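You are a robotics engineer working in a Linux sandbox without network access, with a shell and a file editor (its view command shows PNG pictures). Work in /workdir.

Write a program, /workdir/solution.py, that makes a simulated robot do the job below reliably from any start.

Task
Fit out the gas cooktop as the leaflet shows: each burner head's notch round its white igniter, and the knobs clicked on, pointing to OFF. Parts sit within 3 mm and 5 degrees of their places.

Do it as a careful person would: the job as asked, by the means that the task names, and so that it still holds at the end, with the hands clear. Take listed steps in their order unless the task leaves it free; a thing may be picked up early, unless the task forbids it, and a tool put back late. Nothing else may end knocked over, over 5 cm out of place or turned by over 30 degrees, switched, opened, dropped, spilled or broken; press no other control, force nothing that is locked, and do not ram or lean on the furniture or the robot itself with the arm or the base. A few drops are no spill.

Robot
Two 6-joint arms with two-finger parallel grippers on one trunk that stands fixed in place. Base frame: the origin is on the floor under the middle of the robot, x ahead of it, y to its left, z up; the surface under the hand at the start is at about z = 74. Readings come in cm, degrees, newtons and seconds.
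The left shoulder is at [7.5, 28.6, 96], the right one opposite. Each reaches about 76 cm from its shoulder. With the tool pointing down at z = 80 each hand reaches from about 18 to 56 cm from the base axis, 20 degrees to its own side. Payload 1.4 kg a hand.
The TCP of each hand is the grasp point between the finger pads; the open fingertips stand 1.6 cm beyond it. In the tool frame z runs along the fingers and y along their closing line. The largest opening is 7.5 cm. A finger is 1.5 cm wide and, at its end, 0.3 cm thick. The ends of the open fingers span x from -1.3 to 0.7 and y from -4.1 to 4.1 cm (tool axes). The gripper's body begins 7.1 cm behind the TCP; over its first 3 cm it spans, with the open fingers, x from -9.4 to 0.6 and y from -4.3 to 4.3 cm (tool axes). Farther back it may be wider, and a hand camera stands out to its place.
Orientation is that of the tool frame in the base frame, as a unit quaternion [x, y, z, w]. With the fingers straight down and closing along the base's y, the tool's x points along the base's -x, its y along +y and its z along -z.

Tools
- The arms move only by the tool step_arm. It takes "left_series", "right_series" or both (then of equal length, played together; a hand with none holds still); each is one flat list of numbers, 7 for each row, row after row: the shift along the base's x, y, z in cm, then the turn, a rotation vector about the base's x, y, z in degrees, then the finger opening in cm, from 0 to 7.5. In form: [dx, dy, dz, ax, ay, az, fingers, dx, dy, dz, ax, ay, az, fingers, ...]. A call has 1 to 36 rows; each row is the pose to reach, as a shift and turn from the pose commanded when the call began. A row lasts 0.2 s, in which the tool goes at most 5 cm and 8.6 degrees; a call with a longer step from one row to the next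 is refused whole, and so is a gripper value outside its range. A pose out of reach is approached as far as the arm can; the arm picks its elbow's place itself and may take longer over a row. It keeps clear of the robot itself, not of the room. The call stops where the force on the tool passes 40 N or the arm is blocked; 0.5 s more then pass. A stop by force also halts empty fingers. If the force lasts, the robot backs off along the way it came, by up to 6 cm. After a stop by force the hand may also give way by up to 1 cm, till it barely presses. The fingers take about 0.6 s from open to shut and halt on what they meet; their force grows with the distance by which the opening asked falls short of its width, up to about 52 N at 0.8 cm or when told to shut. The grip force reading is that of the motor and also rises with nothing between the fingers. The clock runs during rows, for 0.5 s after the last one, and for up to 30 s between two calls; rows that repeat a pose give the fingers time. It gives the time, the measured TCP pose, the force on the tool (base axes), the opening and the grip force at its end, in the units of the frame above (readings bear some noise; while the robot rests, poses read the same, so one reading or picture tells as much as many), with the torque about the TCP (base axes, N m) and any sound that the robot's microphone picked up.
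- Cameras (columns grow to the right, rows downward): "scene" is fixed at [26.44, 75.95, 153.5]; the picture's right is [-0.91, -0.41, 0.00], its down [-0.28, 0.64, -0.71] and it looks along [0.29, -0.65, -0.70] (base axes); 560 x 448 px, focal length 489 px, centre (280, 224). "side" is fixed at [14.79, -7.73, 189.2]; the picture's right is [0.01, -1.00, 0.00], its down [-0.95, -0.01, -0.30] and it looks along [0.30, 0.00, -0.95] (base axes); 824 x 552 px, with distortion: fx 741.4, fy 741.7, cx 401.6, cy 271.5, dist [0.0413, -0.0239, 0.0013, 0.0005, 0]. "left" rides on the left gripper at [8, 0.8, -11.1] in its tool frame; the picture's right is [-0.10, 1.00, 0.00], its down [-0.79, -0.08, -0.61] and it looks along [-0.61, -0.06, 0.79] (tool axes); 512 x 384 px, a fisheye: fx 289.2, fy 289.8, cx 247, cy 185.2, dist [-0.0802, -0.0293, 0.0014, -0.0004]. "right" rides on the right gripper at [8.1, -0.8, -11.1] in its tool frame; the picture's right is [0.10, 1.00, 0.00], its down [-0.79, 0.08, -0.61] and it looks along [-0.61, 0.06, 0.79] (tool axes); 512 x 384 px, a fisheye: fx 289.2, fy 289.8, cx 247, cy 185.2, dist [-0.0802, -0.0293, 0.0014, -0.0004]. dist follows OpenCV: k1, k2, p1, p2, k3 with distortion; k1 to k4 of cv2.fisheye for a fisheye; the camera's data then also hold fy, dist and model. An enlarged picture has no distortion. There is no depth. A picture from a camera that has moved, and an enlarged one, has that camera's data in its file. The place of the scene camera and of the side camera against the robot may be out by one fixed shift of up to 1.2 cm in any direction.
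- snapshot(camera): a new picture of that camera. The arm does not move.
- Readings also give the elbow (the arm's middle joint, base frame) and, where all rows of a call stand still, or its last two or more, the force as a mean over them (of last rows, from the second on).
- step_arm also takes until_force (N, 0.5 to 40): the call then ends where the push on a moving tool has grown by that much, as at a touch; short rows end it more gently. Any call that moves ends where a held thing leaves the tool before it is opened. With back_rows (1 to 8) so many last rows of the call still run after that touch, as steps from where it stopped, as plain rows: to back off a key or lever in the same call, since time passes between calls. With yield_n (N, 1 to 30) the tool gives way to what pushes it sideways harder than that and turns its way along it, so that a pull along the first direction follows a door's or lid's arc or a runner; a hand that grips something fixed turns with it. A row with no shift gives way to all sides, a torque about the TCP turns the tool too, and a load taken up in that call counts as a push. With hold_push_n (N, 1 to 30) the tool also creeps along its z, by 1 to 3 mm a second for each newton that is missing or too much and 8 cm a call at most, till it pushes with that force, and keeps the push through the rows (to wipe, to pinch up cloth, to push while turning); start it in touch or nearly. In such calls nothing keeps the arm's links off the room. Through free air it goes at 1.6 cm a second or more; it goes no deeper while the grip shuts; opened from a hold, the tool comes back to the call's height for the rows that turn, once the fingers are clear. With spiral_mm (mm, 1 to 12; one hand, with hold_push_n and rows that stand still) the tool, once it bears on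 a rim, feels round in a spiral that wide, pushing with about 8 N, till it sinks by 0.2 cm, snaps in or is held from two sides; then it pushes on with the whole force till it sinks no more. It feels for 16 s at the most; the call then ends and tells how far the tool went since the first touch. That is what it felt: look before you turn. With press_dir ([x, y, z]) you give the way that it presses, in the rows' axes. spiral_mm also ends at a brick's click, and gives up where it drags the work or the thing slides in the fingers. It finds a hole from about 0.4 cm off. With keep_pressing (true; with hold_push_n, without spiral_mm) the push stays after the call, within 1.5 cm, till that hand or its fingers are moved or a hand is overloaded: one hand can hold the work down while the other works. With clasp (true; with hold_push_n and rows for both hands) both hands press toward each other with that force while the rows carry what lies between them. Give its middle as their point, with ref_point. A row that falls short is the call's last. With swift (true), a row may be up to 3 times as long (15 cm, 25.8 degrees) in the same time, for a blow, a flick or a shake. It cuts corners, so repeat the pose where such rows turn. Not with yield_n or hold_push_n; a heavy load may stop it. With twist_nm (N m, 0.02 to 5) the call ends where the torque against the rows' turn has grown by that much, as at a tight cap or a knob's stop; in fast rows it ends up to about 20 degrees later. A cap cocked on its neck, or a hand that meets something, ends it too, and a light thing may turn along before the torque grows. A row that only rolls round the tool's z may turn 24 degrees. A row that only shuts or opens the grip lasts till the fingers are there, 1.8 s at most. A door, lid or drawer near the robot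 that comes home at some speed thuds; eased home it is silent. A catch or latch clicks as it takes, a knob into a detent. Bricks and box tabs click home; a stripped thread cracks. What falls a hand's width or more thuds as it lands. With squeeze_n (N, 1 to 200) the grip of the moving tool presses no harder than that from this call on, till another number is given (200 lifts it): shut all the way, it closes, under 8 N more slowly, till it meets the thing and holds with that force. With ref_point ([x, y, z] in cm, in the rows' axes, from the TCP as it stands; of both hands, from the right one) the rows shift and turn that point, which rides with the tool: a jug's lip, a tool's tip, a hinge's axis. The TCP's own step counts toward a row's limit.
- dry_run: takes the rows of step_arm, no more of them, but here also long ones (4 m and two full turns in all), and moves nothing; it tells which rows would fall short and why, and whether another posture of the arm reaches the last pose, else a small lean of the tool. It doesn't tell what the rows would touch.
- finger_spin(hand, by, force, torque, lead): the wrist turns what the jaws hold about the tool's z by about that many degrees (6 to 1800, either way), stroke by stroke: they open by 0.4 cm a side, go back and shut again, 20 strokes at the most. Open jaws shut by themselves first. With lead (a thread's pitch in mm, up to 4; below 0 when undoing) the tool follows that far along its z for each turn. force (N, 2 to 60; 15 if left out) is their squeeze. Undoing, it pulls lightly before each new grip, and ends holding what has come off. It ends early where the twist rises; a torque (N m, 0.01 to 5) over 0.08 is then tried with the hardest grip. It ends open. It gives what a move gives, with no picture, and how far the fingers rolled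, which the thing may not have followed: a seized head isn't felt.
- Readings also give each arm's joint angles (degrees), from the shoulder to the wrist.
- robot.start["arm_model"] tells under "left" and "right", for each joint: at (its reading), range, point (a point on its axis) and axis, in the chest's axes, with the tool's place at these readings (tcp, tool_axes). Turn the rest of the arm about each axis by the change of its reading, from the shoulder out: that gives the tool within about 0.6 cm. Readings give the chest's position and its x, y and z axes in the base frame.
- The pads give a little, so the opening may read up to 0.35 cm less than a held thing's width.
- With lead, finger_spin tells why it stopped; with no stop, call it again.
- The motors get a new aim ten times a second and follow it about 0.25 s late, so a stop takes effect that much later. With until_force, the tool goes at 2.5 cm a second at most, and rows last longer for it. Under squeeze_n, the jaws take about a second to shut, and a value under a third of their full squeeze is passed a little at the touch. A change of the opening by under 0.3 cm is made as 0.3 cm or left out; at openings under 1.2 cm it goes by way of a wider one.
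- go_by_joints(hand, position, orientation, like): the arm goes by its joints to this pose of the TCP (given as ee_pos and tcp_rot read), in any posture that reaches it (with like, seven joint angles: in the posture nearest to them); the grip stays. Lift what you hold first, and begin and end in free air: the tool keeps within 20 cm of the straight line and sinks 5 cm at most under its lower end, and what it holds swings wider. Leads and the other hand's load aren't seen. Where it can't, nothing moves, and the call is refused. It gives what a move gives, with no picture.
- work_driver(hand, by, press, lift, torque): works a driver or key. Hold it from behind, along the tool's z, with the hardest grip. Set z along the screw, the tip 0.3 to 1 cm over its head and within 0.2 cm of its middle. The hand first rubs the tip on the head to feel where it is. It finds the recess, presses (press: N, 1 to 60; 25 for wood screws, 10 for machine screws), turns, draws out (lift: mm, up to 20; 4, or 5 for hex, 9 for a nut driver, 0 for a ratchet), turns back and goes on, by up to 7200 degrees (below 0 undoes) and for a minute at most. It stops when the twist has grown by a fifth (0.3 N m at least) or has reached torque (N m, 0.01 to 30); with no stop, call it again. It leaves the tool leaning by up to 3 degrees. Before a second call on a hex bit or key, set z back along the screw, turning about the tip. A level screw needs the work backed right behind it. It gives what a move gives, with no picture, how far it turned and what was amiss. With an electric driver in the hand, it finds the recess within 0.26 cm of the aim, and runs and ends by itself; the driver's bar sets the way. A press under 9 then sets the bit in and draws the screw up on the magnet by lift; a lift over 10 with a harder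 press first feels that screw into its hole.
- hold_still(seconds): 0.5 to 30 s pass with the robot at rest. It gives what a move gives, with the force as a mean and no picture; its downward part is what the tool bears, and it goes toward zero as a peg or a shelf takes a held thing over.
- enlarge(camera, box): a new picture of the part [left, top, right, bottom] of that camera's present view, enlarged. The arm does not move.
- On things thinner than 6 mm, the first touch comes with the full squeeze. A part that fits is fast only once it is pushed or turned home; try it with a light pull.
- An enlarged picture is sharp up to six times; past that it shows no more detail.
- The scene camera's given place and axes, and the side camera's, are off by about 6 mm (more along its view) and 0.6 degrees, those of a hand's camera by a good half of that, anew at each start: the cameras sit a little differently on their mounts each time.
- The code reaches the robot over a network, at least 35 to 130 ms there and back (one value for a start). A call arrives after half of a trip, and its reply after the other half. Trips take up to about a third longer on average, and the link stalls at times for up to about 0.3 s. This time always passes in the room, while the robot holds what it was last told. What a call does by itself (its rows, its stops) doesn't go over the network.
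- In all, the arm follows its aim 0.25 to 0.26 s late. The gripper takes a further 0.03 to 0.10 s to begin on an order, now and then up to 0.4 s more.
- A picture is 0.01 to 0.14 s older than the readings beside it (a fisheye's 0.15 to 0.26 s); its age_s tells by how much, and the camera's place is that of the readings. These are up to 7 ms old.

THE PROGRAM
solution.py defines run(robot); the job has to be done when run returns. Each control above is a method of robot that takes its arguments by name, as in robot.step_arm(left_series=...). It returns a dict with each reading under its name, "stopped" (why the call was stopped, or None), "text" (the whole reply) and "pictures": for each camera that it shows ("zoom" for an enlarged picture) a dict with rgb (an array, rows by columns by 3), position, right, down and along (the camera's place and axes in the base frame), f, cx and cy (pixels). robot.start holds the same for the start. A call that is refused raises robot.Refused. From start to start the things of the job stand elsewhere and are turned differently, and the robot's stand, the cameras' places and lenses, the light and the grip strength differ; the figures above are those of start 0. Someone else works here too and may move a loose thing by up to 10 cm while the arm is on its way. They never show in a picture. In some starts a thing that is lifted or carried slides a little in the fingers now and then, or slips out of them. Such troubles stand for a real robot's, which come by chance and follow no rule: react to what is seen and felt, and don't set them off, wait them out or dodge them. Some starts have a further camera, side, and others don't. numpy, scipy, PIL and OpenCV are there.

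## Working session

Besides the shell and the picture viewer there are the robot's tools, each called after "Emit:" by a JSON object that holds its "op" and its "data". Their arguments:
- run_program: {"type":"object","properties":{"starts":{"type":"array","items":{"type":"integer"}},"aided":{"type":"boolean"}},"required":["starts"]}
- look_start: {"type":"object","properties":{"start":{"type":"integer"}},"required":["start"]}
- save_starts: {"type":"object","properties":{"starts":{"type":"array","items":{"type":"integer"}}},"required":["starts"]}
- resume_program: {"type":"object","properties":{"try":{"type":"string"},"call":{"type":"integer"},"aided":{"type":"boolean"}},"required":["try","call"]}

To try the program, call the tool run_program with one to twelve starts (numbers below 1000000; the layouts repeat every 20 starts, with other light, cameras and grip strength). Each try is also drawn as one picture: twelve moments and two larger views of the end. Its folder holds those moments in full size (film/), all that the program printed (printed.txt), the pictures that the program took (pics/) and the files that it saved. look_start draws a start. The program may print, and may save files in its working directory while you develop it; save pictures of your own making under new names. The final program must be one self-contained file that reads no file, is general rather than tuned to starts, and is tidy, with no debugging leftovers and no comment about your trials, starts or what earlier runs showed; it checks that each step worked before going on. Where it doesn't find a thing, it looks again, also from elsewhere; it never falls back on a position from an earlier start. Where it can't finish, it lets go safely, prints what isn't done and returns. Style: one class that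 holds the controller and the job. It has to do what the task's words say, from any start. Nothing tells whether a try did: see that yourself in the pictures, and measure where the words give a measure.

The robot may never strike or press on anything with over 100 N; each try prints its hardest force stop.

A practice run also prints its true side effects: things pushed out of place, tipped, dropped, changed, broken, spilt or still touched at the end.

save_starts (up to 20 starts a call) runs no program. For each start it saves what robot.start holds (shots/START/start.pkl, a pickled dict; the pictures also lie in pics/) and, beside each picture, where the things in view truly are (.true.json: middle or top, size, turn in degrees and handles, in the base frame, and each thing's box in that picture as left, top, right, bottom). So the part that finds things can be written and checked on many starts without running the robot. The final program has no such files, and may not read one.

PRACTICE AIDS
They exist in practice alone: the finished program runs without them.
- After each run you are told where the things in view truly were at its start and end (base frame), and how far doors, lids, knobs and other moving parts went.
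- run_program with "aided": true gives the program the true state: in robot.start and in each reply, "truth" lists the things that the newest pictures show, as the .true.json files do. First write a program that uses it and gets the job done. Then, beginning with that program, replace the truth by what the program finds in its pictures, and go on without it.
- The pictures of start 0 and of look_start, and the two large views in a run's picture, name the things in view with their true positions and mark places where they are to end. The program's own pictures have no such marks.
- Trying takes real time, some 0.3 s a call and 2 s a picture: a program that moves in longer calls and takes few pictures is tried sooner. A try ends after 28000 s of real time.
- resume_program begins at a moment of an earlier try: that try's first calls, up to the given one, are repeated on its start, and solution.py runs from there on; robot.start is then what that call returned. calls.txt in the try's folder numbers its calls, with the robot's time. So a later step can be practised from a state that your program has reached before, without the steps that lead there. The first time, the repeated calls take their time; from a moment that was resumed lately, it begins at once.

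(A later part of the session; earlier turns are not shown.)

```bash
cd /workdir && sed -n 520,964p src/g_job.py
```

```text
        """Measure the held part and the cooktop in one view."""
        view, hand = self.sight_held(goal), self.held.hand
        if not (self.sight_cooktop(hand, CLOSE, view) or self.sight_cooktop(hand, ROUGH)):
            raise RuntimeError("the cooktop is not seen past the held part")

    # ----- Planning -------------------------------------------------------------------------

    def seat_pose(self, seat):
        return self.cooktop.pose @ seat.offset

    def is_filled(self, seat):
        return any(part.seat is seat for part in self.parts)

    def loose_parts(self):
        return [part for part in self.parts if part.pose is not None and not part.seat]

    def tool_costs(self, kind, centre, tools, blocks):
        """What speaks against tool poses at a part whose foot is at `centre`; first axis: hand."""
        room = np.array([np.minimum(*(joint_room(hand, self.as_read(
            pose(UP * rise) @ tools, self.error_near(hand, pose(centre)))) for rise in (0, 4)))
            for hand in SIDES])
        beside, above = gaps(centre, blocks)
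        under = (norm(blocks[:, :2] - centre[:2]) < 2.9) & (blocks[:, 2] == 0) & (above > -2.1)
        reached = room.max(0) > 0
        free = np.zeros(tools.shape[:-2])
        free[reached] = clearance(tools[reached], opening_for(kind), blocks[(beside < 22) & ~under])
        costs = 10 * np.exp((3 - np.maximum(room, 0)) / 8) + 10 * np.exp((0.3 - free) / 0.35)
        costs += 40 * (room < 3) + 10 * (free < 0.3)
        return np.where((room > 0) & (free > 0.15), costs, np.inf)

    def grasp_costs(self, kind, frame, blocks):
        """What speaks against each grasp, by hand, grip, heading and tilt, on a part in this pose."""
        return self.tool_costs(kind, frame[:3, 3], frame @ grasps_of(kind)[0], blocks)

    def pick_costs(self, part, blocks, grasps=None):
        """As grasp_costs, for a part where it lies; grasps that failed on it count against their like."""
        grasps, costs = grasps_of(part.kind) if grasps is None else (grasps, 0)
        tools = part.pose @ grasps
        costs = costs + self.tool_costs(part.kind, part.pose[:3, 3], tools, blocks)
        for hand, tool in part.failed_grasps:
            costs[list(SIDES).index(hand)] += 8 * np.exp(-(pose_distance(tools, tool) / 4) ** 2)
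        slant = abs(tools[..., 2, 1])
        return np.where(slant < (0.2 if part.kind.is_round else 0.4), costs + 20 * slant, np.inf)

    @staticmethod
    def free_spots(kind, blocks):
        radius = norm(outline_points(kind)).max()
        return [spot for spot in np.array(FREE_SPOTS)
                if spot[0] > 24 + radius and gaps(spot, blocks[:-1])[0].min() > radius + 2.5]

    def plan(self, part, seat, direct=True):
        """The next carry of a part: into its seat, or to a spot where it can be gripped anew."""
        kind, blocks, goal = part.kind, self.obstacles([part]), self.seat_pose(seat)
        grasps, grasp_cost = grasps_of(kind)
        source = self.pick_costs(part, blocks)
        if not np.isfinite(source).any():
            return self.plan_righting(part, blocks)
        best = SimpleNamespace(cost=np.inf)

        def by_turn(frame, steps):
            costs = self.grasp_costs(kind, frame, blocks)
            return np.array([np.roll(costs, -step, axis=-2) for step in steps])

        def consider(costs, goals, final):
            index = np.unravel_index(np.argmin(costs), costs.shape)
            if costs[index] < best.cost:
                vars(best).update(cost=costs[index], part=part, goal=goals[index[0]], final=final,
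                                  hand=list(SIDES)[index[1]], grasp=grasps[index[2:]])

        steps = [yaw // 10 for yaw in kind.yaws or HEADINGS]
        target = by_turn(goal, steps)
        if direct:
            consider(source + target, goal @ TURNS[steps], True)
        detour = 7 + 10 * part.set_downs
        for spot in self.free_spots(kind, blocks) if best.cost > detour + 2 else ():
            table = by_turn(pose(spot), range(len(TURNS)))
            rest = np.minimum((table + target.min(0) + grasp_cost).min((1, 2, 3, 4), keepdims=True),
                              60 + norm(spot - [36, 0, TABLE]))
            way = norm(spot - part.pose[:3, 3]) + norm(spot - goal[:3, 3])
            consider(source + table + rest + detour + 0.03 * way, pose(spot) @ TURNS, False)
        return best

    def plan_set_down(self, part, hand, grasp):
        """Where a part, gripped like this, is best put on the table, as nearly upright as may be."""
        kind, blocks = part.kind, self.obstacles([part])
        tilt = np.degrees(np.arctan2(-grasp[2, 0], -grasp[2, 2]))
        leans = [turn(grasp[:3, 1] * np.sign(tilt) * lean)
                 for lean in np.arange(0, abs(tilt) + 1 if kind.is_round else 1, 6)]
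        frames = np.array([TURNS @ resting(kind.shape, (0, 0, 0), each) for each in leans])
        best = SimpleNamespace(cost=np.inf)
        for spot in self.free_spots(kind, blocks):
            costs = self.tool_costs(kind, spot, pose(spot) @ frames @ grasp, blocks)
            costs = costs[list(SIDES).index(hand)] + 30 * np.arccos(frames[..., 2, 2].clip(-1, 1))
            costs += 0.1 * (norm(spot - part.pose[:3, 3]) + abs(spot[0] - 36))
            index = np.unravel_index(np.argmin(costs), costs.shape)
            if costs[index] < best.cost:
                best = SimpleNamespace(cost=costs[index], part=part, goal=pose(spot) @ frames[index],
                                       final=False, hand=hand, grasp=grasp)
        return best

    def plan_righting(self, part, blocks):
        """A carry that turns a part which has fallen over towards upright."""
        best = SimpleNamespace(cost=np.inf)
        if part.kind.is_round and lean_of(part.pose) > 8:
            grasps = grasps_across(part.kind, part.pose)
            costs = self.pick_costs(part, blocks, grasps)
            ranks = costs + 30 * np.arccos(-grasps[:, 2, 2].clip(-1, 1))
            for hand, rank, cost in zip(SIDES, ranks, costs):
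                move = self.plan_set_down(part, hand, grasps[np.argmin(rank)])
                move.cost += cost[np.argmin(rank)]
                best = min(best, move, key=lambda move: move.cost)
        return best

    def plan_clearing(self, part):
        return self.plan(part, next(seat for seat in self.seats if seat.kind is part.kind), False)

    def next_move(self, seat):
        """The carry that best serves to fill a seat."""
        parts = [part for part in self.loose_parts() if part.kind is seat.kind]
        others = [part for part in self.loose_parts() if part.kind is not seat.kind]
        twins = [other for other in self.seats
                 if other.kind is seat.kind and other is not seat and not self.is_filled(other)]

        def ease(part, leave_out=(), added=np.zeros((0, 7))):
            return self.pick_costs(part, np.vstack([added, self.obstacles([part, *leave_out])])).min()

        def rank(part):
            ways = [norm((part.pose - self.seat_pose(each))[:3, 3]) for each in (seat, *twins)]
            return ways[0] - sum(ways[1:]) - 50 * self.over_cooktop(part.pose)

        filling = blocks_of(SimpleNamespace(kind=seat.kind, pose=self.seat_pose(seat)))
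        moves = itertools.chain(
            (self.plan_clearing(other) for other in others
             if not other.set_downs and ease(other, added=filling) > ease(other) + 10),
            (self.plan(part, seat) for part in sorted(parts, key=rank)),
            (self.plan_clearing(other) for part in parts for other in others
             if ease(part, [other]) < ease(part)))
        return next((move for move in moves if np.isfinite(move.cost)), None)

    # ----- Handling -------------------------------------------------------------------------

    def aim(self, hand, part, doubts, limit=1.0):
        """Measure the hand against the part that it is to take, or else against the cooktop."""
        before = part.pose
        if self.behind_plate(hand, part):
            if not any(self.sight_cooktop(hand, doubt) for doubt in doubts) and doubts[0] is ROUGH:
                raise RuntimeError(f"nothing near the {part.kind.name} can be seen")
        elif not any(self.sight_part(hand, part, doubt, limit) for doubt in doubts):
            part.lost = True
            raise RuntimeError(f"the {part.kind.name} is not where it was")
        if norm(turn_of(inverse(before)[:3, :3] @ part.pose[:3, :3])) > 15:
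            raise RuntimeError(f"the {part.kind.name} is turned otherwise than it seemed")

    def approach(self, hand, part, grasp):
        """Bring the open fingers over a part, and take a first look at it from there."""
        self.take_turn(hand)
        self.set_opening(hand, opening_for(part.kind))
        part.failed_grasps.append((hand, part.pose @ grasp))
        self.travel(hand, part.pose @ grasp)
        self.aim(hand, part, (ROUGH, 1.8 * ROUGH), 1.5 + len(part.failed_grasps))

    def pick(self, hand, part, grasp):
        """Bring the fingers down round a part by sight, and grip it."""
        for _ in range(3):
            tips = apply(part.pose @ grasp, finger_points(0))[:, 2].min()
            over = UP * (height_span(part.kind.shape, part.pose)[1] + 0.7 - tips)
            self.come_down(hand, shifted(part.pose @ grasp, over))
            self.aim(hand, part, (FINE, ROUGH))
            if pose_distance(self.tool(hand), shifted(part.pose @ grasp, over)) < 0.35:
                break
        self.go(hand, part.pose @ grasp, until_force=15)
        self.aim(hand, part, (FINE, ROUGH))
        for _ in range(2):
            miss = (part.pose @ grasp - self.tool(hand))[:3, 3]
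            if abs(miss[2]) > 0.12 or norm(miss) > 0.25:
                self.nudge(hand, miss)
        if pose_distance(self.tool(hand), part.pose @ grasp) > 0.7:
            raise RuntimeError(f"the fingers do not get round the {part.kind.name}")
        tucked_away = self.behind_plate(hand, part)
        if tucked_away:
            self.sink(hand, min(0.4, self.tip_height(hand) - part.pose[2, 3] - 0.35))
        part.hand, part.grasp = hand, inverse(part.pose) @ self.tool(hand)
        self.held = part
        self.set_opening(hand, 0.0)
        self.check_grip()
        self.draw_out(hand, tucked_away)
        self.sight_held()

    def draw_out(self, hand, tucked_away):
        """Slide the held part clear of the plate's overhanging edge, and lift it past that."""
        outline = apply(inverse(self.cooktop.pose) @ self.held_pose(), outline_points(self.held.kind))
        x, y, half_x, half_y = COOKTOP.blocks[0, :4]
        offsets = outline[:, :2] - [x, y]
        outside = abs(offsets) - [half_x, half_y]
        point = np.argmin(outside.max(1))
        axis, way = np.argmax(outside[point]), max(0, 0.8 - outside[point].max())
        if (way or tucked_away) and not self.over_cooktop(self.held_pose()):
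            away = self.cooktop.pose[:3, axis] * np.sign(offsets[point, axis])
            start = shifted(self.tool(hand), way * away)
            for rise, nod in ((0.3, 1), (0.4, 1), (1.8, 3), (3.0, 5), (4.5, 6)):
                goal = shifted(start, rise * UP) @ pose(rotation=turn([0, -nod * tucked_away, 0]))
                self.go(hand, goal, until_force=12)

    def check_grip(self):
        part = self.held
        if not -0.7 < self.reading[part.hand + "_gripper_width"] - part.kind.width < 0.3:
            raise RuntimeError(f"the {part.kind.name} is not in the fingers")

    def release(self):
        """Let go of the held part where it is, and draw the fingers up off it."""
        part, hand = self.held, self.held.hand
        part.pose, self.held = self.held_pose(), None
        self.set_opening(hand, opening_for(part.kind))
        self.raise_tips(hand, height_span(part.kind.shape, part.pose)[1] + 1.5)

    def tip_height(self, hand):
        return apply(self.tool(hand), finger_points(0))[:, 2].min()

    def raise_tips(self, hand, height):
        for _ in range(4):
            if self.tip_height(hand) > height - 0.6:
                return
            self.nudge(hand, UP * (height - self.tip_height(hand)))
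        raise RuntimeError(f"the {hand} hand does not rise")

    def sink(self, hand, way):
        """Lower the hand in steps. Tells whether it went all the way; if not, it eases off."""
        top, asked, sunk = self.read_pose(hand)[2, 3], 0.0, 0.0
        while sunk < way - 0.06:
            step, before = np.clip(way - sunk + 0.08, 0.25, 0.5), sunk
            self.nudge(hand, -step * UP)
            asked, sunk = asked + step, top - self.read_pose(hand)[2, 3]
            if asked - sunk > 0.6 and sunk - before < step / 2:
                self.nudge(hand, UP * (asked - sunk - 0.15))
                return False
        return True

    def set_down(self, spot):
        """Stand the held part on the table."""
        part, hand = self.held, self.held.hand
        self.check_room(spot)
        self.travel(hand, spot @ part.grasp)
        self.sight_held()
        self.check_room(spot)
        height = 0.7 if self.sight_cooktop(hand, ROUGH) else 1.6
        self.come_down(hand, shifted(spot @ part.grasp, UP * height))
        if self.sink(hand, height + 2):
            raise RuntimeError("the table does not take the part's weight")
        self.sight_held()
        landed = self.held_pose()
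        foot = height_span(part.kind.shape, landed)[0]
        self.correct_arm(hand, landed, shifted(landed, UP * (TABLE - foot)))
        self.release()
        part.pose = level_pose((*part.pose[:2, 3], TABLE), yaw_of(part.pose))
        part.set_downs += 1
        part.failed_grasps.clear()
        part.lost = part.fallen = lean_of(spot) > 8 or not self.sight_part(hand, part, FINE)

    def line_up(self, goal, height):
        """Bring the held part to a height straight over its goal, by sight."""
        part = self.held
        for attempt in range(6):
            target = matched(part.kind, goal, self.held_pose())
            self.check_room(target)
            self.come_down(part.hand, shifted(target @ part.grasp, UP * (height + 0.3 * (attempt == 0))))
            self.sight_both(goal)
            rise = self.held_pose()[2, 3] - goal[2, 3]
            miss = misfit(part.kind, self.held_pose(), shifted(target, UP * rise))
            if miss < (0.09 if part.kind.is_round else 0.16) + 0.03 * attempt:
                return
        if miss > 0.45:
            raise RuntimeError(f"the {part.kind.name} cannot be lined up")

    def check_room(self, goal):
        """A part that has shifted in the fingers may leave arm or gripper no room at its goal."""
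        part, tool = self.held, goal @ self.held.grasp
        blocks = self.obstacles([part])
        aside = (norm(blocks[:, :2] - goal[:2, 3]) > 2.9) | (blocks[:, 2] > 0)
        if (clearance(tool, part.kind.width, blocks[aside]) <= 0
                or joint_room(part.hand, self.as_read(tool, self.error_near(part.hand, tool))) < -8):
            raise RuntimeError(f"the {part.kind.name} has shifted too far in the fingers")

    def lower(self, goal):
        """Lower the held part onto its goal as far as it follows; give how high it stays."""
        self.sink(self.held.hand, self.held_pose()[2, 3] - goal[2, 3])
        self.sight_both(goal)
        return self.held_pose()[2, 3] - goal[2, 3]

    def press_home(self, goal):
        """Push the held knob down, a little harder each time, till it clicks; then ease off."""
        hand = self.held.hand
        top, rest = self.read_pose(hand)[2, 3], self.reading[hand + "_contact_force"][2]
        way = push = 0.0
        while "snap" not in str(self.sounds) and push < 35 and way < 5:
            step = 0.35 if push < 22 else 0.15
            self.nudge(hand, -step * UP)
            way, push = way + step, self.reading[hand + "_contact_force"][2] - rest
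        self.nudge(hand, UP * max(0, way - (top - self.read_pose(hand)[2, 3]) / 2))
        self.sight_both(goal)
        if "snap" not in str(self.sounds) and self.held_pose()[2, 3] - goal[2, 3] > 0.08:
            raise RuntimeError("the knob does not click on")

    def insert(self, seat, goal):
        """Put the held part into its seat by sight, let go, and look how it sits."""
        part, hand = self.held, self.held.hand
        self.check_room(goal)
        self.travel(hand, goal @ part.grasp)
        self.sight_held()
        if part.trust < 3:
            raise RuntimeError(f"it is not seen how the {part.kind.name} is turned")
        if not (self.sight_cooktop(hand, ROUGH) or self.sight_cooktop(hand, 1.8 * ROUGH)):
            raise RuntimeError("the cooktop is not seen past the held part")
        for _ in range(3):
            self.line_up(goal, seat.depth + 0.35)
            self.sounds.clear()
            if self.lower(goal) < (0.8 if part.kind is KNOB else 0.2):
                break
            self.raise_tips(hand, self.tip_height(hand) + seat.depth + 1)
        else:
            part.trust = 0.0
            raise RuntimeError(f"the {part.kind.name} does not go in")
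        if part.kind is KNOB:
            self.press_home(goal)
        self.release()
        part.lost = part.fallen = not any(self.sight_part(hand, part, doubt) for doubt in (FINE, ROUGH))
        self.note_seated(part, seat)

    def note_seated(self, part, seat):
        goal = self.seat_pose(seat)
        goals = [goal @ level_pose((0, 0, 0), yaw) for yaw in part.kind.yaws or [0]]
        miss = min(misfit(part.kind, part.pose, matched(part.kind, goal, part.pose)) for goal in goals)
        if part.kind is seat.kind and not part.lost and miss < 0.28:
            part.seat, part.fallen = seat, False

    def put_aside(self):
        part = self.held
        self.check_grip()
        part.pose = self.held_pose()
        move = self.plan_set_down(part, part.hand, part.grasp)
        if np.isfinite(move.cost):
            self.set_down(move.goal)

    def recover(self):
        """After a step went wrong: put down what is held, and draw the hands up clear of the work."""
        for step in (self.put_aside, self.give_up_held):
            if self.held:
                self.attempt(step)
        for hand in SIDES:
            if hand not in self.parked:
                self.attempt(self.back_off, hand)

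    def give_up_held(self):
        """Let go of a part that has slipped or cannot be carried on, as low down as may be."""
        part = self.held
        part.lost = part.fallen = True
        try:
            if self.reading[part.hand + "_gripper_width"] > 0.3:
                self.sink(part.hand, 20)
        finally:
            self.release()

    def back_off(self, hand):
        """Rise over whatever lies near, even a part that has fallen on top of it."""
        beside, above = gaps(self.tool(hand)[:3, 3], self.obstacles())
        near = self.tool(hand)[2, 3] - above[beside < 5].min()
        self.raise_tips(hand, min(near, TABLE + 12) + 3)

    # ----- The job --------------------------------------------------------------------------

    def attempt(self, step, *arguments):
        """Run a step and tell whether it went through."""
        try:
            step(*arguments)
        except (RuntimeError, ValueError, self.robot.Refused) as trouble:
            print("Trouble:", trouble)
            return False
        return True

    def insist(self, step, *arguments):
        """Run a step, and again after recovering if it fails. Tells whether it went through."""
        for _ in range(3):
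            if self.attempt(step, *arguments):
                return True
            self.recover()
        return False

    def prepare(self):
        """Calibrate the cameras and find the cooktop, the parts and what stands in the way."""
        for hand in SIDES:
            self.calibrate_camera(hand)
            self.park(hand)
        for camera in self.room_cameras:
            if self.register(camera) and self.leaflet.pose is None:
                self.locate_leaflet(camera)
        for hand in SIDES:
            for heading, tilt in ((-35, 45), (-25, 30), (-45, 55)):
                self.lookout(hand, heading, tilt)
                if self.register(hand):
                    if self.leaflet.pose is None:
                        self.locate_leaflet(hand)
                    break
        if self.cooktop.pose is None:
            raise RuntimeError("the cooktop was not found")
        if self.leaflet.pose is None:
            self.leaflet.pose = self.cooktop.pose @ pose((10, 0, -PLATE))
        self.search([thing for thing in (self.strip, *self.parts) if thing.pose is None])

    def carry(self, seat):
        """Make the carry that best serves to fill a seat."""
        self.check_table()
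        move = self.next_move(seat)
        if move is None:
            raise RuntimeError(f"no {seat.kind.name} is within reach for {seat.place}")
        self.approach(move.hand, move.part, move.grasp)
        self.note_seated(move.part, seat)
        if not move.part.seat:
            self.pick(move.hand, move.part, move.grasp)
            if move.final:
                self.insert(seat, move.goal)
            else:
                self.set_down(move.goal)

    def fill(self, seat):
        for _ in range(10):
            if self.is_filled(seat):
                return
            if not self.attempt(self.carry, seat):
                self.recover()

    def run(self):
        for _ in range(2 if self.insist(self.prepare) else 0):
            for seat in self.seats:
                if seat.below is None or self.is_filled(seat.below):
                    self.fill(seat)
            self.insist(self.check_seats)
            if all(part.seat for part in self.parts):
                return
        self.insist(self.park, *SIDES)
        for seat in self.seats:
            if not self.is_filled(seat):
                print(f"Not done: {seat.place} has no {seat.kind.name}.")


def run(robot):
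    CooktopJob(robot).run()
```

```bash
cd /workdir && cat src/a_head.py src/b_geom.py src/e_models.py src/f_kin.py
```

```text
"""Fit out a gas cooktop: burner heads, flame rings, caps, grates and knobs, in the leaflet's order.

Parts and cooktop are located by fitting their edges in camera pictures. The hand camera measures
the hand against the work before every grasp and the held part against its seat before every
placement, so that neither the arms' nor the cameras' calibration has to be trusted.
Lengths are in cm, poses are 4 x 4 matrices, and angles are in degrees unless stated.
"""
import itertools
from types import SimpleNamespace

import cv2
import numpy as np
from scipy.spatial import ConvexHull
from scipy.spatial.transform import Rotation


# ---------------------------------------------------------------------------------------------
# Rigid motions
# ---------------------------------------------------------------------------------------------

UP = np.array([0.0, 0.0, 1.0])


def pose(position=(0, 0, 0), rotation=None):
    result = np.eye(4)
    result[:3, 3] = position
    if rotation is not None:
        result[:3, :3] = rotation
    return result


def turn(vector):
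    """Rotation matrix of a rotation vector in degrees."""
    return cv2.Rodrigues(np.radians(np.asarray(vector, float)))[0]


def turn_of(rotation):
    return Rotation.from_matrix(rotation).as_rotvec(degrees=True)


def level_pose(position, yaw=0.0):
    return pose(position, turn(UP * yaw))


def inverse(frame):
    return pose(-frame[:3, :3].T @ frame[:3, 3], frame[:3, :3].T)


def apply(frame, points):
    return np.asarray(points, float) @ frame[:3, :3].T + frame[:3, 3]


def shifted(frame, shift):
    return pose(frame[:3, 3] + shift, frame[:3, :3])


def norm(vectors):
    return np.sqrt(np.sum(np.square(vectors), axis=-1))


def wrap(angle, period=360.0):
    return (angle + period / 2) % period - period / 2


def yaw_of(frame):
    return np.degrees(np.arctan2(frame[1, 0] - frame[0, 1], frame[0, 0] + frame[1, 1]))


def lean_of(frame):
    return np.degrees(np.arccos(np.clip(frame[2, 2], -1, 1)))


def swing(start, end):
    """The shortest rotation that takes one unit vector to another."""
    axis = np.cross(start, end)
    return turn(axis / max(norm(axis), 1e-9) * np.degrees(np.arctan2(norm(axis), start @ end)))


def blend(start, end, share):
    rotation = turn_of(end[:3, :3] @ start[:3, :3].T)
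    return pose(start[:3, 3] + (end - start)[:3, 3] * share, turn(rotation * share) @ start[:3, :3])


def pose_distance(first, second):
    """How far poses are apart, in cm; a turn counts as the way of a point 5 cm from its axis."""
    difference = first - second
    return np.hypot(norm(difference[..., :3, 3]), 3.5 * norm(norm(difference[..., :3, :3])))


def square(centre, half):
    return np.asarray(centre) + [(x, y, 0) for x in (-half, half) for y in (-half, half)]


# ---------------------------------------------------------------------------------------------
# The cooktop, its parts and its surroundings
#
# The cooktop's frame lies on its plate, between the burners, with x to the back and y to the
# left. A part's frame lies at the middle of its foot and is parallel to the cooktop's when the
# part is in place. Obstacles are upright blocks: rows of x, y, half length, half width, corner
# radius and top.
# ---------------------------------------------------------------------------------------------

TABLE = 74.0
PLATE = 3.6
BURNERS = {"large": (10.0, 0.0), "small": (-10.0, 0.6)}    # y, and by how much its radii are less
STEMS = [(-12.35, 4.5), (-12.35, -4.5)]
FEET = list(itertools.product((7.4, -7.4), repeat=2))


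def make_kind(name, shape, width, height, grips, blocks=None, yaws=None):
    """A kind of part.

    grips: (x, y, fingertip height, cost) of the places where the fingers take it.
    yaws: the turns in which it fits its seat; any turn will do if left out.
    """
    return SimpleNamespace(name=name, shape=shape, width=width, height=height, grips=grips,
                           yaws=yaws, is_round=blocks is None,
                           blocks=np.array(blocks or [(0, 0, 0, 0, width / 2, height)], float))


def head_kind(size):
    less = BURNERS[size][1]
    rim, boss, root, half = 2.8 - less, 2.0 - less, 2.2 - less, 0.45
    mouth = np.sqrt(rim ** 2 - half ** 2)
    notch = [(-mouth, half), (-root, half), (-root, -half), (-mouth, -half)]
    lines = [((*a, z), (*b, z)) for a, b in zip(notch, notch[1:]) for z in (1, 2)]
    lines += [((*corner, 1), (*corner, 2)) for corner in notch]
    profile = [(0, 0), (0.77, 0), (0.91, 0.14), (0.91, 1), (rim - 0.04, 1), (rim, 1.04),
               (rim, 1.95), (rim - 0.05, 2), (boss, 2), (boss, 2.35), (boss - 0.15, 2.5), (0, 2.5)]
    shape = make_shape([(0, 0, profile)], lines=lines, notch=(root, half))
    return make_kind(size + " burner head", shape, 2 * rim, 2.5, [(0, 0, 0.7, 0)], yaws=[0])


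def ring_kind(size):
    rim, bore = np.array([2.7, 2.065]) - BURNERS[size][1]
    profile = [(bore, 0.1), (bore + 0.1, 0), (rim, 0), (rim, 1.25), (rim - 0.05, 1.3),
               (bore + 0.1, 1.3), (bore, 1.2), (bore, 0.1)]
    return make_kind(size + " flame ring", make_shape([(0, 0, profile)]), 2 * rim, 1.3,
                     [(0, 0, 0.3, 0)])


def cap_kind(size):
    rim, plug = np.array([2.85, 2.01]) - BURNERS[size][1]
    profile = [(0, 0), (plug - 0.15, 0), (plug, 0.15), (plug, 0.6), (rim - 0.05, 0.6), (rim, 0.65),
               (rim, 1.2), (rim - 0.2, 1.4), (0, 1.4)]
    return make_kind(size + " burner cap", make_shape([(0, 0, profile)]), 2 * rim, 1.4,
                     [(0, 0, 0.4, 0)])


def knob_kind():
    profile = [(0, 0), (1.8, 0), (1.8, 1.25), (1.67, 1.39), (1.7, 1.45), (1.7, 2.2), (1.5, 2.4),
               (0, 2.4)]
    pointer = [(0.09, 0.145, 2.42), (1.52, 0.145, 2.42), (1.52, -0.145, 2.42), (0.09, -0.145, 2.42)]
    shape = make_shape([(0, 0, profile)], lines=polygon_edges(pointer))
    grips = [(0, 0, 0.35, 0), (0, 0, 1.3, 2), (0.15, 0, 1.65, 6), (0.4, 0, 1.85, 12), (0.5, 0, 2, 25)]
    return make_kind("control knob", shape, 3.6, 2.4, grips, yaws=[0])


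def grate_kind():
    quarter = [((7.03, -7.77, 1.0), (7.77, 7.77, 1.81)), ((7.03, -0.314, 1.81), (7.77, 0.314, 5.69)),
               ((1.84, -0.314, 4.81), (7.77, 0.314, 5.69))]
    boxes = [np.array(box) @ np.round(turn(UP * yaw)) for box in quarter for yaw in range(0, 360, 90)]
    feet = [(x, y, [(0, 0), (0.3, 0), (0.39, 0.1), (0.39, 1.0)]) for x, y in FEET]
    shape = make_shape(feet, [box_corners(*box) for box in boxes],
                       [edge for box in boxes for edge in box_edges(*box)])
    grips = [(-2.4, 0, 4.55, 0), (-4.6, 0, 4.55, 1.5), (-6.9, 0, 4.3, 4),
             (-4.2, 7.4, 0.65, 9), (-4.2, -7.4, 0.65, 9)]
    blocks = [(0, 0, 7.8, 7.8, 0, 1.8), (0, 0, 7.8, 0.3, 0, 5.8), (0, 0, 0.3, 7.8, 0, 5.8)]
    return make_kind("burner grate", shape, 0.63, 5.8, grips, blocks, [0, 90, 180, 270])


def cooktop_kind(with_plate):
    """The cooktop; its plate's rounded border helps to find it but would blur a close fit."""
    lathes, lines, blocks = [], [], [(-3, 0, 12.05, 19.95, 0, 0), (-3, 0, 11.5, 19.4, 0, 0.2)]
    cup = [(0.95, 0), (0.95, 0.36), (0.735, 0.36), (0.55, 0.18), (0.55, 0)]
    for y, less in BURNERS.values():
        lathes += [(0, y, [(4 - less, 0.02), (1.99 - less, 0.02), (1.99 - less, 1.05),
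                           (1.95 - less, 1.09), (1.17, 1.09), (0.97, 0.89), (0.97, 0.02)]),
                   (less - 2.6, y, [(0.247, 0.02), (0.247, 1.89), (0.14, 2), (0, 2)])]
        lathes += [(x, y + aside, cup) for x, aside in FEET]
        blocks += [(0, y, 0, 0, 2 - less, 1.1), (less - 2.6, y, 0, 0, 0.25, 2)]
    for x, y in STEMS:
        lathes.append((x, y, [(0.36, 0), (0.36, 1.38), (0, 1.38)]))
        lines.append(((x + 0.24, y - 0.26, 1.38), (x + 0.24, y + 0.26, 1.38)))
        lines += polygon_edges([(-10.22, y + 0.43, 0), (-9.47, y, 0), (-10.22, y - 0.43, 0)])
        blocks.append((x, y, 0, 0, 0.4, 1.4))
    if with_plate:
        lines += polygon_edges([(-15.05, 19.95, 0), (9.05, 19.95, 0), (9.05, -19.95, 0),
                                (-15.05, -19.95, 0)])
    return make_kind("cooktop", make_shape(lathes, lines=lines), 40, 2, [], blocks)


def strip_kind():
    box = (-1.8, -7, 0), (1.8, 7, 1.1)
    lines = box_edges(*box)
    for y in (4.2, -4.2):
        lines += polygon_edges(list(0.98 * RING + [0, y, 1.1]))
    return make_kind("wooden strip", make_shape(solids=[box_corners(*box)], lines=lines), 14, 1.1,
                     [], [(0, 0, 1.8, 7, 0, 1.1)], [0, 180])


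def leaflet_kind():
    """The leaflet with the borders of its panels; it leans back from its frame's y axis."""
    slope = turn([0, 30, 0])
    lines = polygon_edges([(0, 21.2, 0), (0, 21.2, 30), (0, -21.2, 30), (0, -21.2, 0)])
    lines += [((0, y, 0.8), (0, y, 27)) for y in np.linspace(-20.25, 20.25, 5)]
    lines += [((0, -20.25, z), (0, 20.25, z)) for z in (0.8, 13.9, 27)]
    steps = [(up * slope[0, 2] + 6, 0, 6, 21.2, 0, (up + 3) * slope[2, 2]) for up in range(0, 30, 3)]
    return make_kind("leaflet", make_shape(lines=np.array(lines) @ slope.T), 42.4, 26, [], steps)


COOKTOP, COOKTOP_OUTLINE = cooktop_kind(False), cooktop_kind(True)
COOKTOP_BODY = make_shape(solids=[box_corners((-15, -19.9, -0.5), (9, 19.9, -0.15))])
STRIP, LEAFLET, KNOB, GRATE = strip_kind(), leaflet_kind(), knob_kind(), grate_kind()
HEADS, RINGS, CAPS = ({size: make(size) for size in BURNERS}
                      for make in (head_kind, ring_kind, cap_kind))
ROUND_KINDS = [*HEADS.values(), *RINGS.values(), *CAPS.values(), KNOB]


# ---------------------------------------------------------------------------------------------
# The arms: reach, bulk and grasps
# ---------------------------------------------------------------------------------------------

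SIDES = {"left": 1, "right": -1}
WIDEST = 7.5
HEADINGS = np.arange(0, 360, 10)
TURNS = np.array([level_pose((0, 0, 0), heading) for heading in HEADINGS])
TILTS = np.arange(0, 66, 5)
# Sections of a finger: tool z, its back's x, and its inner and outer face beyond half the opening.
FINGER = np.array([(1.6, -0.79, -0.02, 0.29), (-1.0, -2.88, 0.07, 0.76), (-3.5, -5.24, 0.25, 1.8),
                   (-7.1, -8.6, 0.4, 3.0)])
FINGER_FRONT = 0.62
PALM = (-9.4, -4.8, -20), (1.2, 4.8, -7.1)
HAND_CAMERA = [(x, y, z) for x, z in ((8.4, -10.55), (9.95, -12.5), (8, -14), (6.5, -12.1))
               for y in (2.2, -2.2)]
CHASSIS = np.array([(3, 0, 10.5, 40, 0, 90, 0)], float)


def shoulder(hand):
    return np.array([6.0, 30.0 * SIDES[hand], 96.0])


def tool_pose(position, heading, tilt):
    """The fingers close level and lean from straight down by `tilt`, toward `heading`."""
    return pose(position, turn(UP * heading) @ turn([0, 180 - tilt, 0]))


def joint_room(hand, frames):
    """The least distance of any joint from its limit, in degrees; a cm of reach counts as 5."""
    upper, fore, link = 26.4, 25.224, 7.4
    axes = frames[..., :3, :3]
    wrist = frames[..., :3, 3] - axes @ [4.4, 0, 16.63] - shoulder(hand)
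    radius = norm(wrist[..., :2])
    outward = wrist * [1, 1, 0] / radius[..., None]
    along = axes[..., 2]
    side = np.arcsin(np.clip(np.cross(outward, along)[..., 2], -1, 1))
    pitch = np.arctan2(-along[..., 2], np.sum(along * outward, -1))
    out, up = radius - 2 - link * np.cos(pitch), wrist[..., 2] + link * np.sin(pitch)
    span = np.hypot(out, up)
    bend = np.arccos(np.clip((span ** 2 - upper ** 2 - fore ** 2) / (2 * upper * fore), -1, 1))
    lean = np.arctan2(out, up) - np.arctan2(fore * np.sin(bend), upper + fore * np.cos(bend))
    unrolled = -np.sin(pitch)[..., None] * outward - np.cos(pitch)[..., None] * UP
    roll = np.arctan2(np.sum(np.cross(unrolled, axes[..., 0]) * along, -1),
                      np.sum(unrolled * axes[..., 0], -1))
    side, pitch, bend, lean, roll = np.degrees([side, pitch, bend, lean, roll])
    return np.min([5 * (upper + fore - span), 3 * (radius - 10), 161 - bend, 103 - abs(lean - 15),
                   88 - abs(pitch - lean - bend + 76.24), 88 - abs(side), 118 - abs(roll)], axis=0)


def finger_points(opening):
    """Points all over both fingers, in the tool's frame."""
    points = []
    for z in (1.6, 0.8, 0, -1, -2.2, -3.5, -5.2, -7.1):
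        back, inner, outer = (np.interp(-z, -FINGER[:, 0], column) for column in FINGER.T[1:])
        points += [(x, side * (opening / 2 + y), z) for side in (1, -1) for y in (inner, outer)
                   for x in np.linspace(back, FINGER_FRONT, int(2 - back / 1.7))]
    points += [(FINGER_FRONT, side * opening / 2, z) for side in (1, -1) for z in (-0.35, -0.7, -1.4, -1.8)]
    return np.array(points)


def bulk_points():
    """Points on the gripper's body and camera, in the tool's frame."""
    (back, right, _), (front, left, z) = PALM
    face = itertools.product(np.linspace(back, front, 4), np.linspace(right, left, 4), [z])
    return np.vstack([list(face), box_corners(*PALM), HAND_CAMERA])


def gripper_shape(opening):
    """The gripper as its own camera sees it: the fingers' edges, and what hides the work."""
    lines, solids = [], [box_corners(*PALM)]
    for side in (1, -1):
        def corner(x, y, z):
            return x, side * (opening / 2 + y), z
        back = [corner(x, inner, z) for z, x, inner, _ in FINGER]
        crest = [corner(FINGER_FRONT, outer, z) for z, _, _, outer in FINGER]
        tip, heel = corner(FINGER_FRONT, -0.04, 1.6), corner(FINGER_FRONT, 0.2, -3)
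        outline = [*back[2::-1], tip, *crest[:2], corner(FINGER_FRONT, 1.58, -3)]
        lines += [*zip(outline, outline[1:]), (tip, heel)]
        flank = [corner(x, inner + 0.3, z) for z, x, inner, _ in FINGER]
        front = [corner(FINGER_FRONT, inner, z) for z, _, inner, _ in FINGER]
        solids += [np.array([part[i:i + 2] for part in (back, crest, flank, front)]).reshape(-1, 3)
                   for i in range(3)]
    return make_shape(lines=lines), make_shape(solids=solids)


def outline_points(kind):
    """Points on the underside of a part, in its own frame."""
    if kind.is_round:
        return RING * kind.width / 2
    edge = np.linspace(*kind.shape.corners[[0, -1], 0], 9)
    return np.array([(x, y, 0) for x in edge for y in edge])


def blocks_of(thing):
    """A thing's obstacle blocks in the base frame, each with its yaw as a last column."""
    blocks = np.c_[thing.kind.blocks, np.full(len(thing.kind.blocks), yaw_of(thing.pose))]
    if lean_of(thing.pose) > 8:
        points = apply(thing.pose, thing.kind.shape.points)
        middle = apply(thing.pose, thing.kind.shape.middle)[:2]
        return np.array([[*middle, 0, 0, norm(points[:, :2] - middle).max(), points[:, 2].max(), 0]])
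    blocks[:, :2] = apply(thing.pose, blocks[:, :3] * [1, 1, 0])[:, :2]
    blocks[:, 5] += thing.pose[2, 3]
    return blocks


def gaps(points, blocks):
    """How far each point is beside and above each block."""
    x, y, half_x, half_y, radius, top, yaw = blocks.T
    dx, dy = points[..., :1] - x, points[..., 1:2] - y
    cos, sin = np.cos(np.radians(yaw)), np.sin(np.radians(yaw))
    beside = np.hypot(np.maximum(abs(dx * cos + dy * sin) - half_x, 0),
                      np.maximum(abs(dy * cos - dx * sin) - half_y, 0)) - radius
    return np.maximum(beside, 0), points[..., 2:] - top


def spread_over(frames, points):
    """The points as carried by each of several frames."""
    return points @ np.swapaxes(frames[..., :3, :3], -1, -2) + frames[..., None, :3, 3]


def clearance(frames, opening, blocks):
    """The room that the gripper has in each pose.

    The fingertips' height is set by sight, so a little room under them is worth a lot.
    """
    room = []
    for points, worth, loss in ((finger_points(opening), 5, 0), (bulk_points(), 1, 0.5)):
        beside, above = gaps(spread_over(frames, points), blocks)
        room.append(np.hypot(beside, worth * np.maximum(above, 0)).min((-1, -2)) - loss)
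    return np.minimum(*room)


def opening_for(kind):
    return float(np.clip(kind.width + 1.7, 2.8, WIDEST))


def pad_of(tilt):
    """The point between the fingertips that goes to the grip, in the tool's frame."""
    return np.interp(tilt, [0, 30], [-0.08, 0.42]), 0, 1.6


def grasps_of(kind):
    """Tool poses in the part's frame by grip, heading and tilt, and what speaks against each."""
    frames = np.zeros((len(kind.grips), len(HEADINGS), len(TILTS), 4, 4))
    costs = np.zeros(frames.shape[:3])
    for i, (x, y, height, cost) in enumerate(kind.grips):
        for j, tilt in enumerate(TILTS):
            tool = tool_pose((0, 0, 0), 0, tilt)
            pad, lowest = apply(tool, [pad_of(tilt), (FINGER_FRONT, 0, 1.6)])
            frames[i, :, j] = TURNS @ shifted(tool, [x - pad[0], y, height - lowest[2]])
            costs[i, :, j] = cost + ((tilt - 15) / 25) ** 2
    if not kind.is_round:
        costs[:, HEADINGS % 90 != 0] = costs[:, :, TILTS < 20] = np.inf
    return frames, costs


def grasps_across(kind, frame):
    """Grasps with level jaws across the widest rim of a round part that lies any way up."""
    _, _, radius, z = kind.shape.circles.T
    waist = apply(frame, UP * z[radius > radius.max() - 0.01].mean())
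    tools = []
    for heading, tilt in itertools.product(range(0, 360, 5), range(-40, 56, 5)):
        tool = tool_pose((0, 0, 0), heading, tilt)
        if abs(tool[:3, 1] @ frame[:3, 2]) < 0.06:
            tool = shifted(tool, waist - apply(tool, (0, 0, 1.1)))
            tips = apply(tool, finger_points(0))[:, 2].min()
            tools.append(shifted(tool, UP * max(0, height_span(kind.shape, frame)[0] + 0.25 - tips)))
    return inverse(frame) @ np.array(tools)


def postures(kind, fallen):
    """The orientations in which to look for a thing that stands upright or may have fallen."""
    if not kind.is_round:
        return [turn(UP * yaw) for yaw in range(0, kind.yaws[1], 6)]
    leans = [18, 35, 62, 90] + ([] if "ring" in kind.name else [120, 155, 180])
    return [np.eye(3)] + [turn(UP * yaw) @ turn([0, lean, 0]) for lean in leans if fallen
                          for yaw in range(0, 360, 24 if lean < 180 else 360)]


def matched(kind, goal, frame):
    """The goal, turned as the part is if its turn does not matter."""
    return goal if kind.yaws else goal @ level_pose((0, 0, 0), yaw_of(inverse(goal) @ frame))


def misfit(kind, frame, goal):
    """The farthest that any point of a part's outline is from where it should be."""
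    points = outline_points(kind)
    return norm(apply(frame, points) - apply(goal, points)).max()


def line_between(start, goal, step=3.0, angle=6.0):
    """Poses that lead straight from one pose to another; the first is left out."""
    shift, rotation = goal[:3, 3] - start[:3, 3], turn_of(goal[:3, :3] @ start[:3, :3].T)
    count = int(max(norm(shift) / step, norm(rotation) / angle)) + 1
    return [blend(start, goal, share) for share in np.arange(1, count + 1) / count]


def arc_between(hand, start, goal):
    """Poses that swing round the arm's base from one pose to another; the first is left out."""
    base, ends, rests = shoulder(hand) * [1, 1, 0], [], []
    for frame in (start, goal):
        x, y, z = frame[:3, 3] - base
        bearing = np.degrees(np.arctan2(y, x))
        heading = bearing + wrap(np.degrees(np.arctan2(-frame[0, 1], frame[1, 1])) - bearing)
        ends.append(np.array([np.hypot(x, y), z, bearing, heading]))
        rests.append(turn(-UP * heading) @ frame[:3, :3])
    change, nod = ends[1] - ends[0], turn_of(rests[1] @ rests[0].T)
    length = norm([*change[:2], np.radians(change[2]) * max(ends[0][0], ends[1][0])])
    count = int(max(length / 3, np.hypot(change[3], norm(nod)) / 6)) + 1
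    frames = []
    for share in np.arange(1, count + 1) / count:
        radius, z, bearing, heading = ends[0] + change * share
        frames.append(pose(base + turn(UP * bearing) @ [radius, 0, z],
                           turn(UP * heading) @ turn(nod * share) @ rests[0]))
    return frames


def lens_pixels(lens, local):
    """Where points, given in a camera's frame, show in its own (distorted) picture."""
    off_axis = np.arctan2(norm(local[:, :2]), local[:, 2])
    k1, k2 = lens.get("dist", (0, 0))[:2]
    radius = np.minimum(off_axis, 1.2)
    radius = radius if lens.get("model") == "fisheye" else np.tan(np.minimum(radius, 0.9))
    radius = radius * (1 + k1 * radius ** 2 + k2 * radius ** 4) * lens["f"]
    return local[:, :2] * (radius / (norm(local[:, :2]) + 1e-9))[:, None] + [lens["cx"], lens["cy"]]
```

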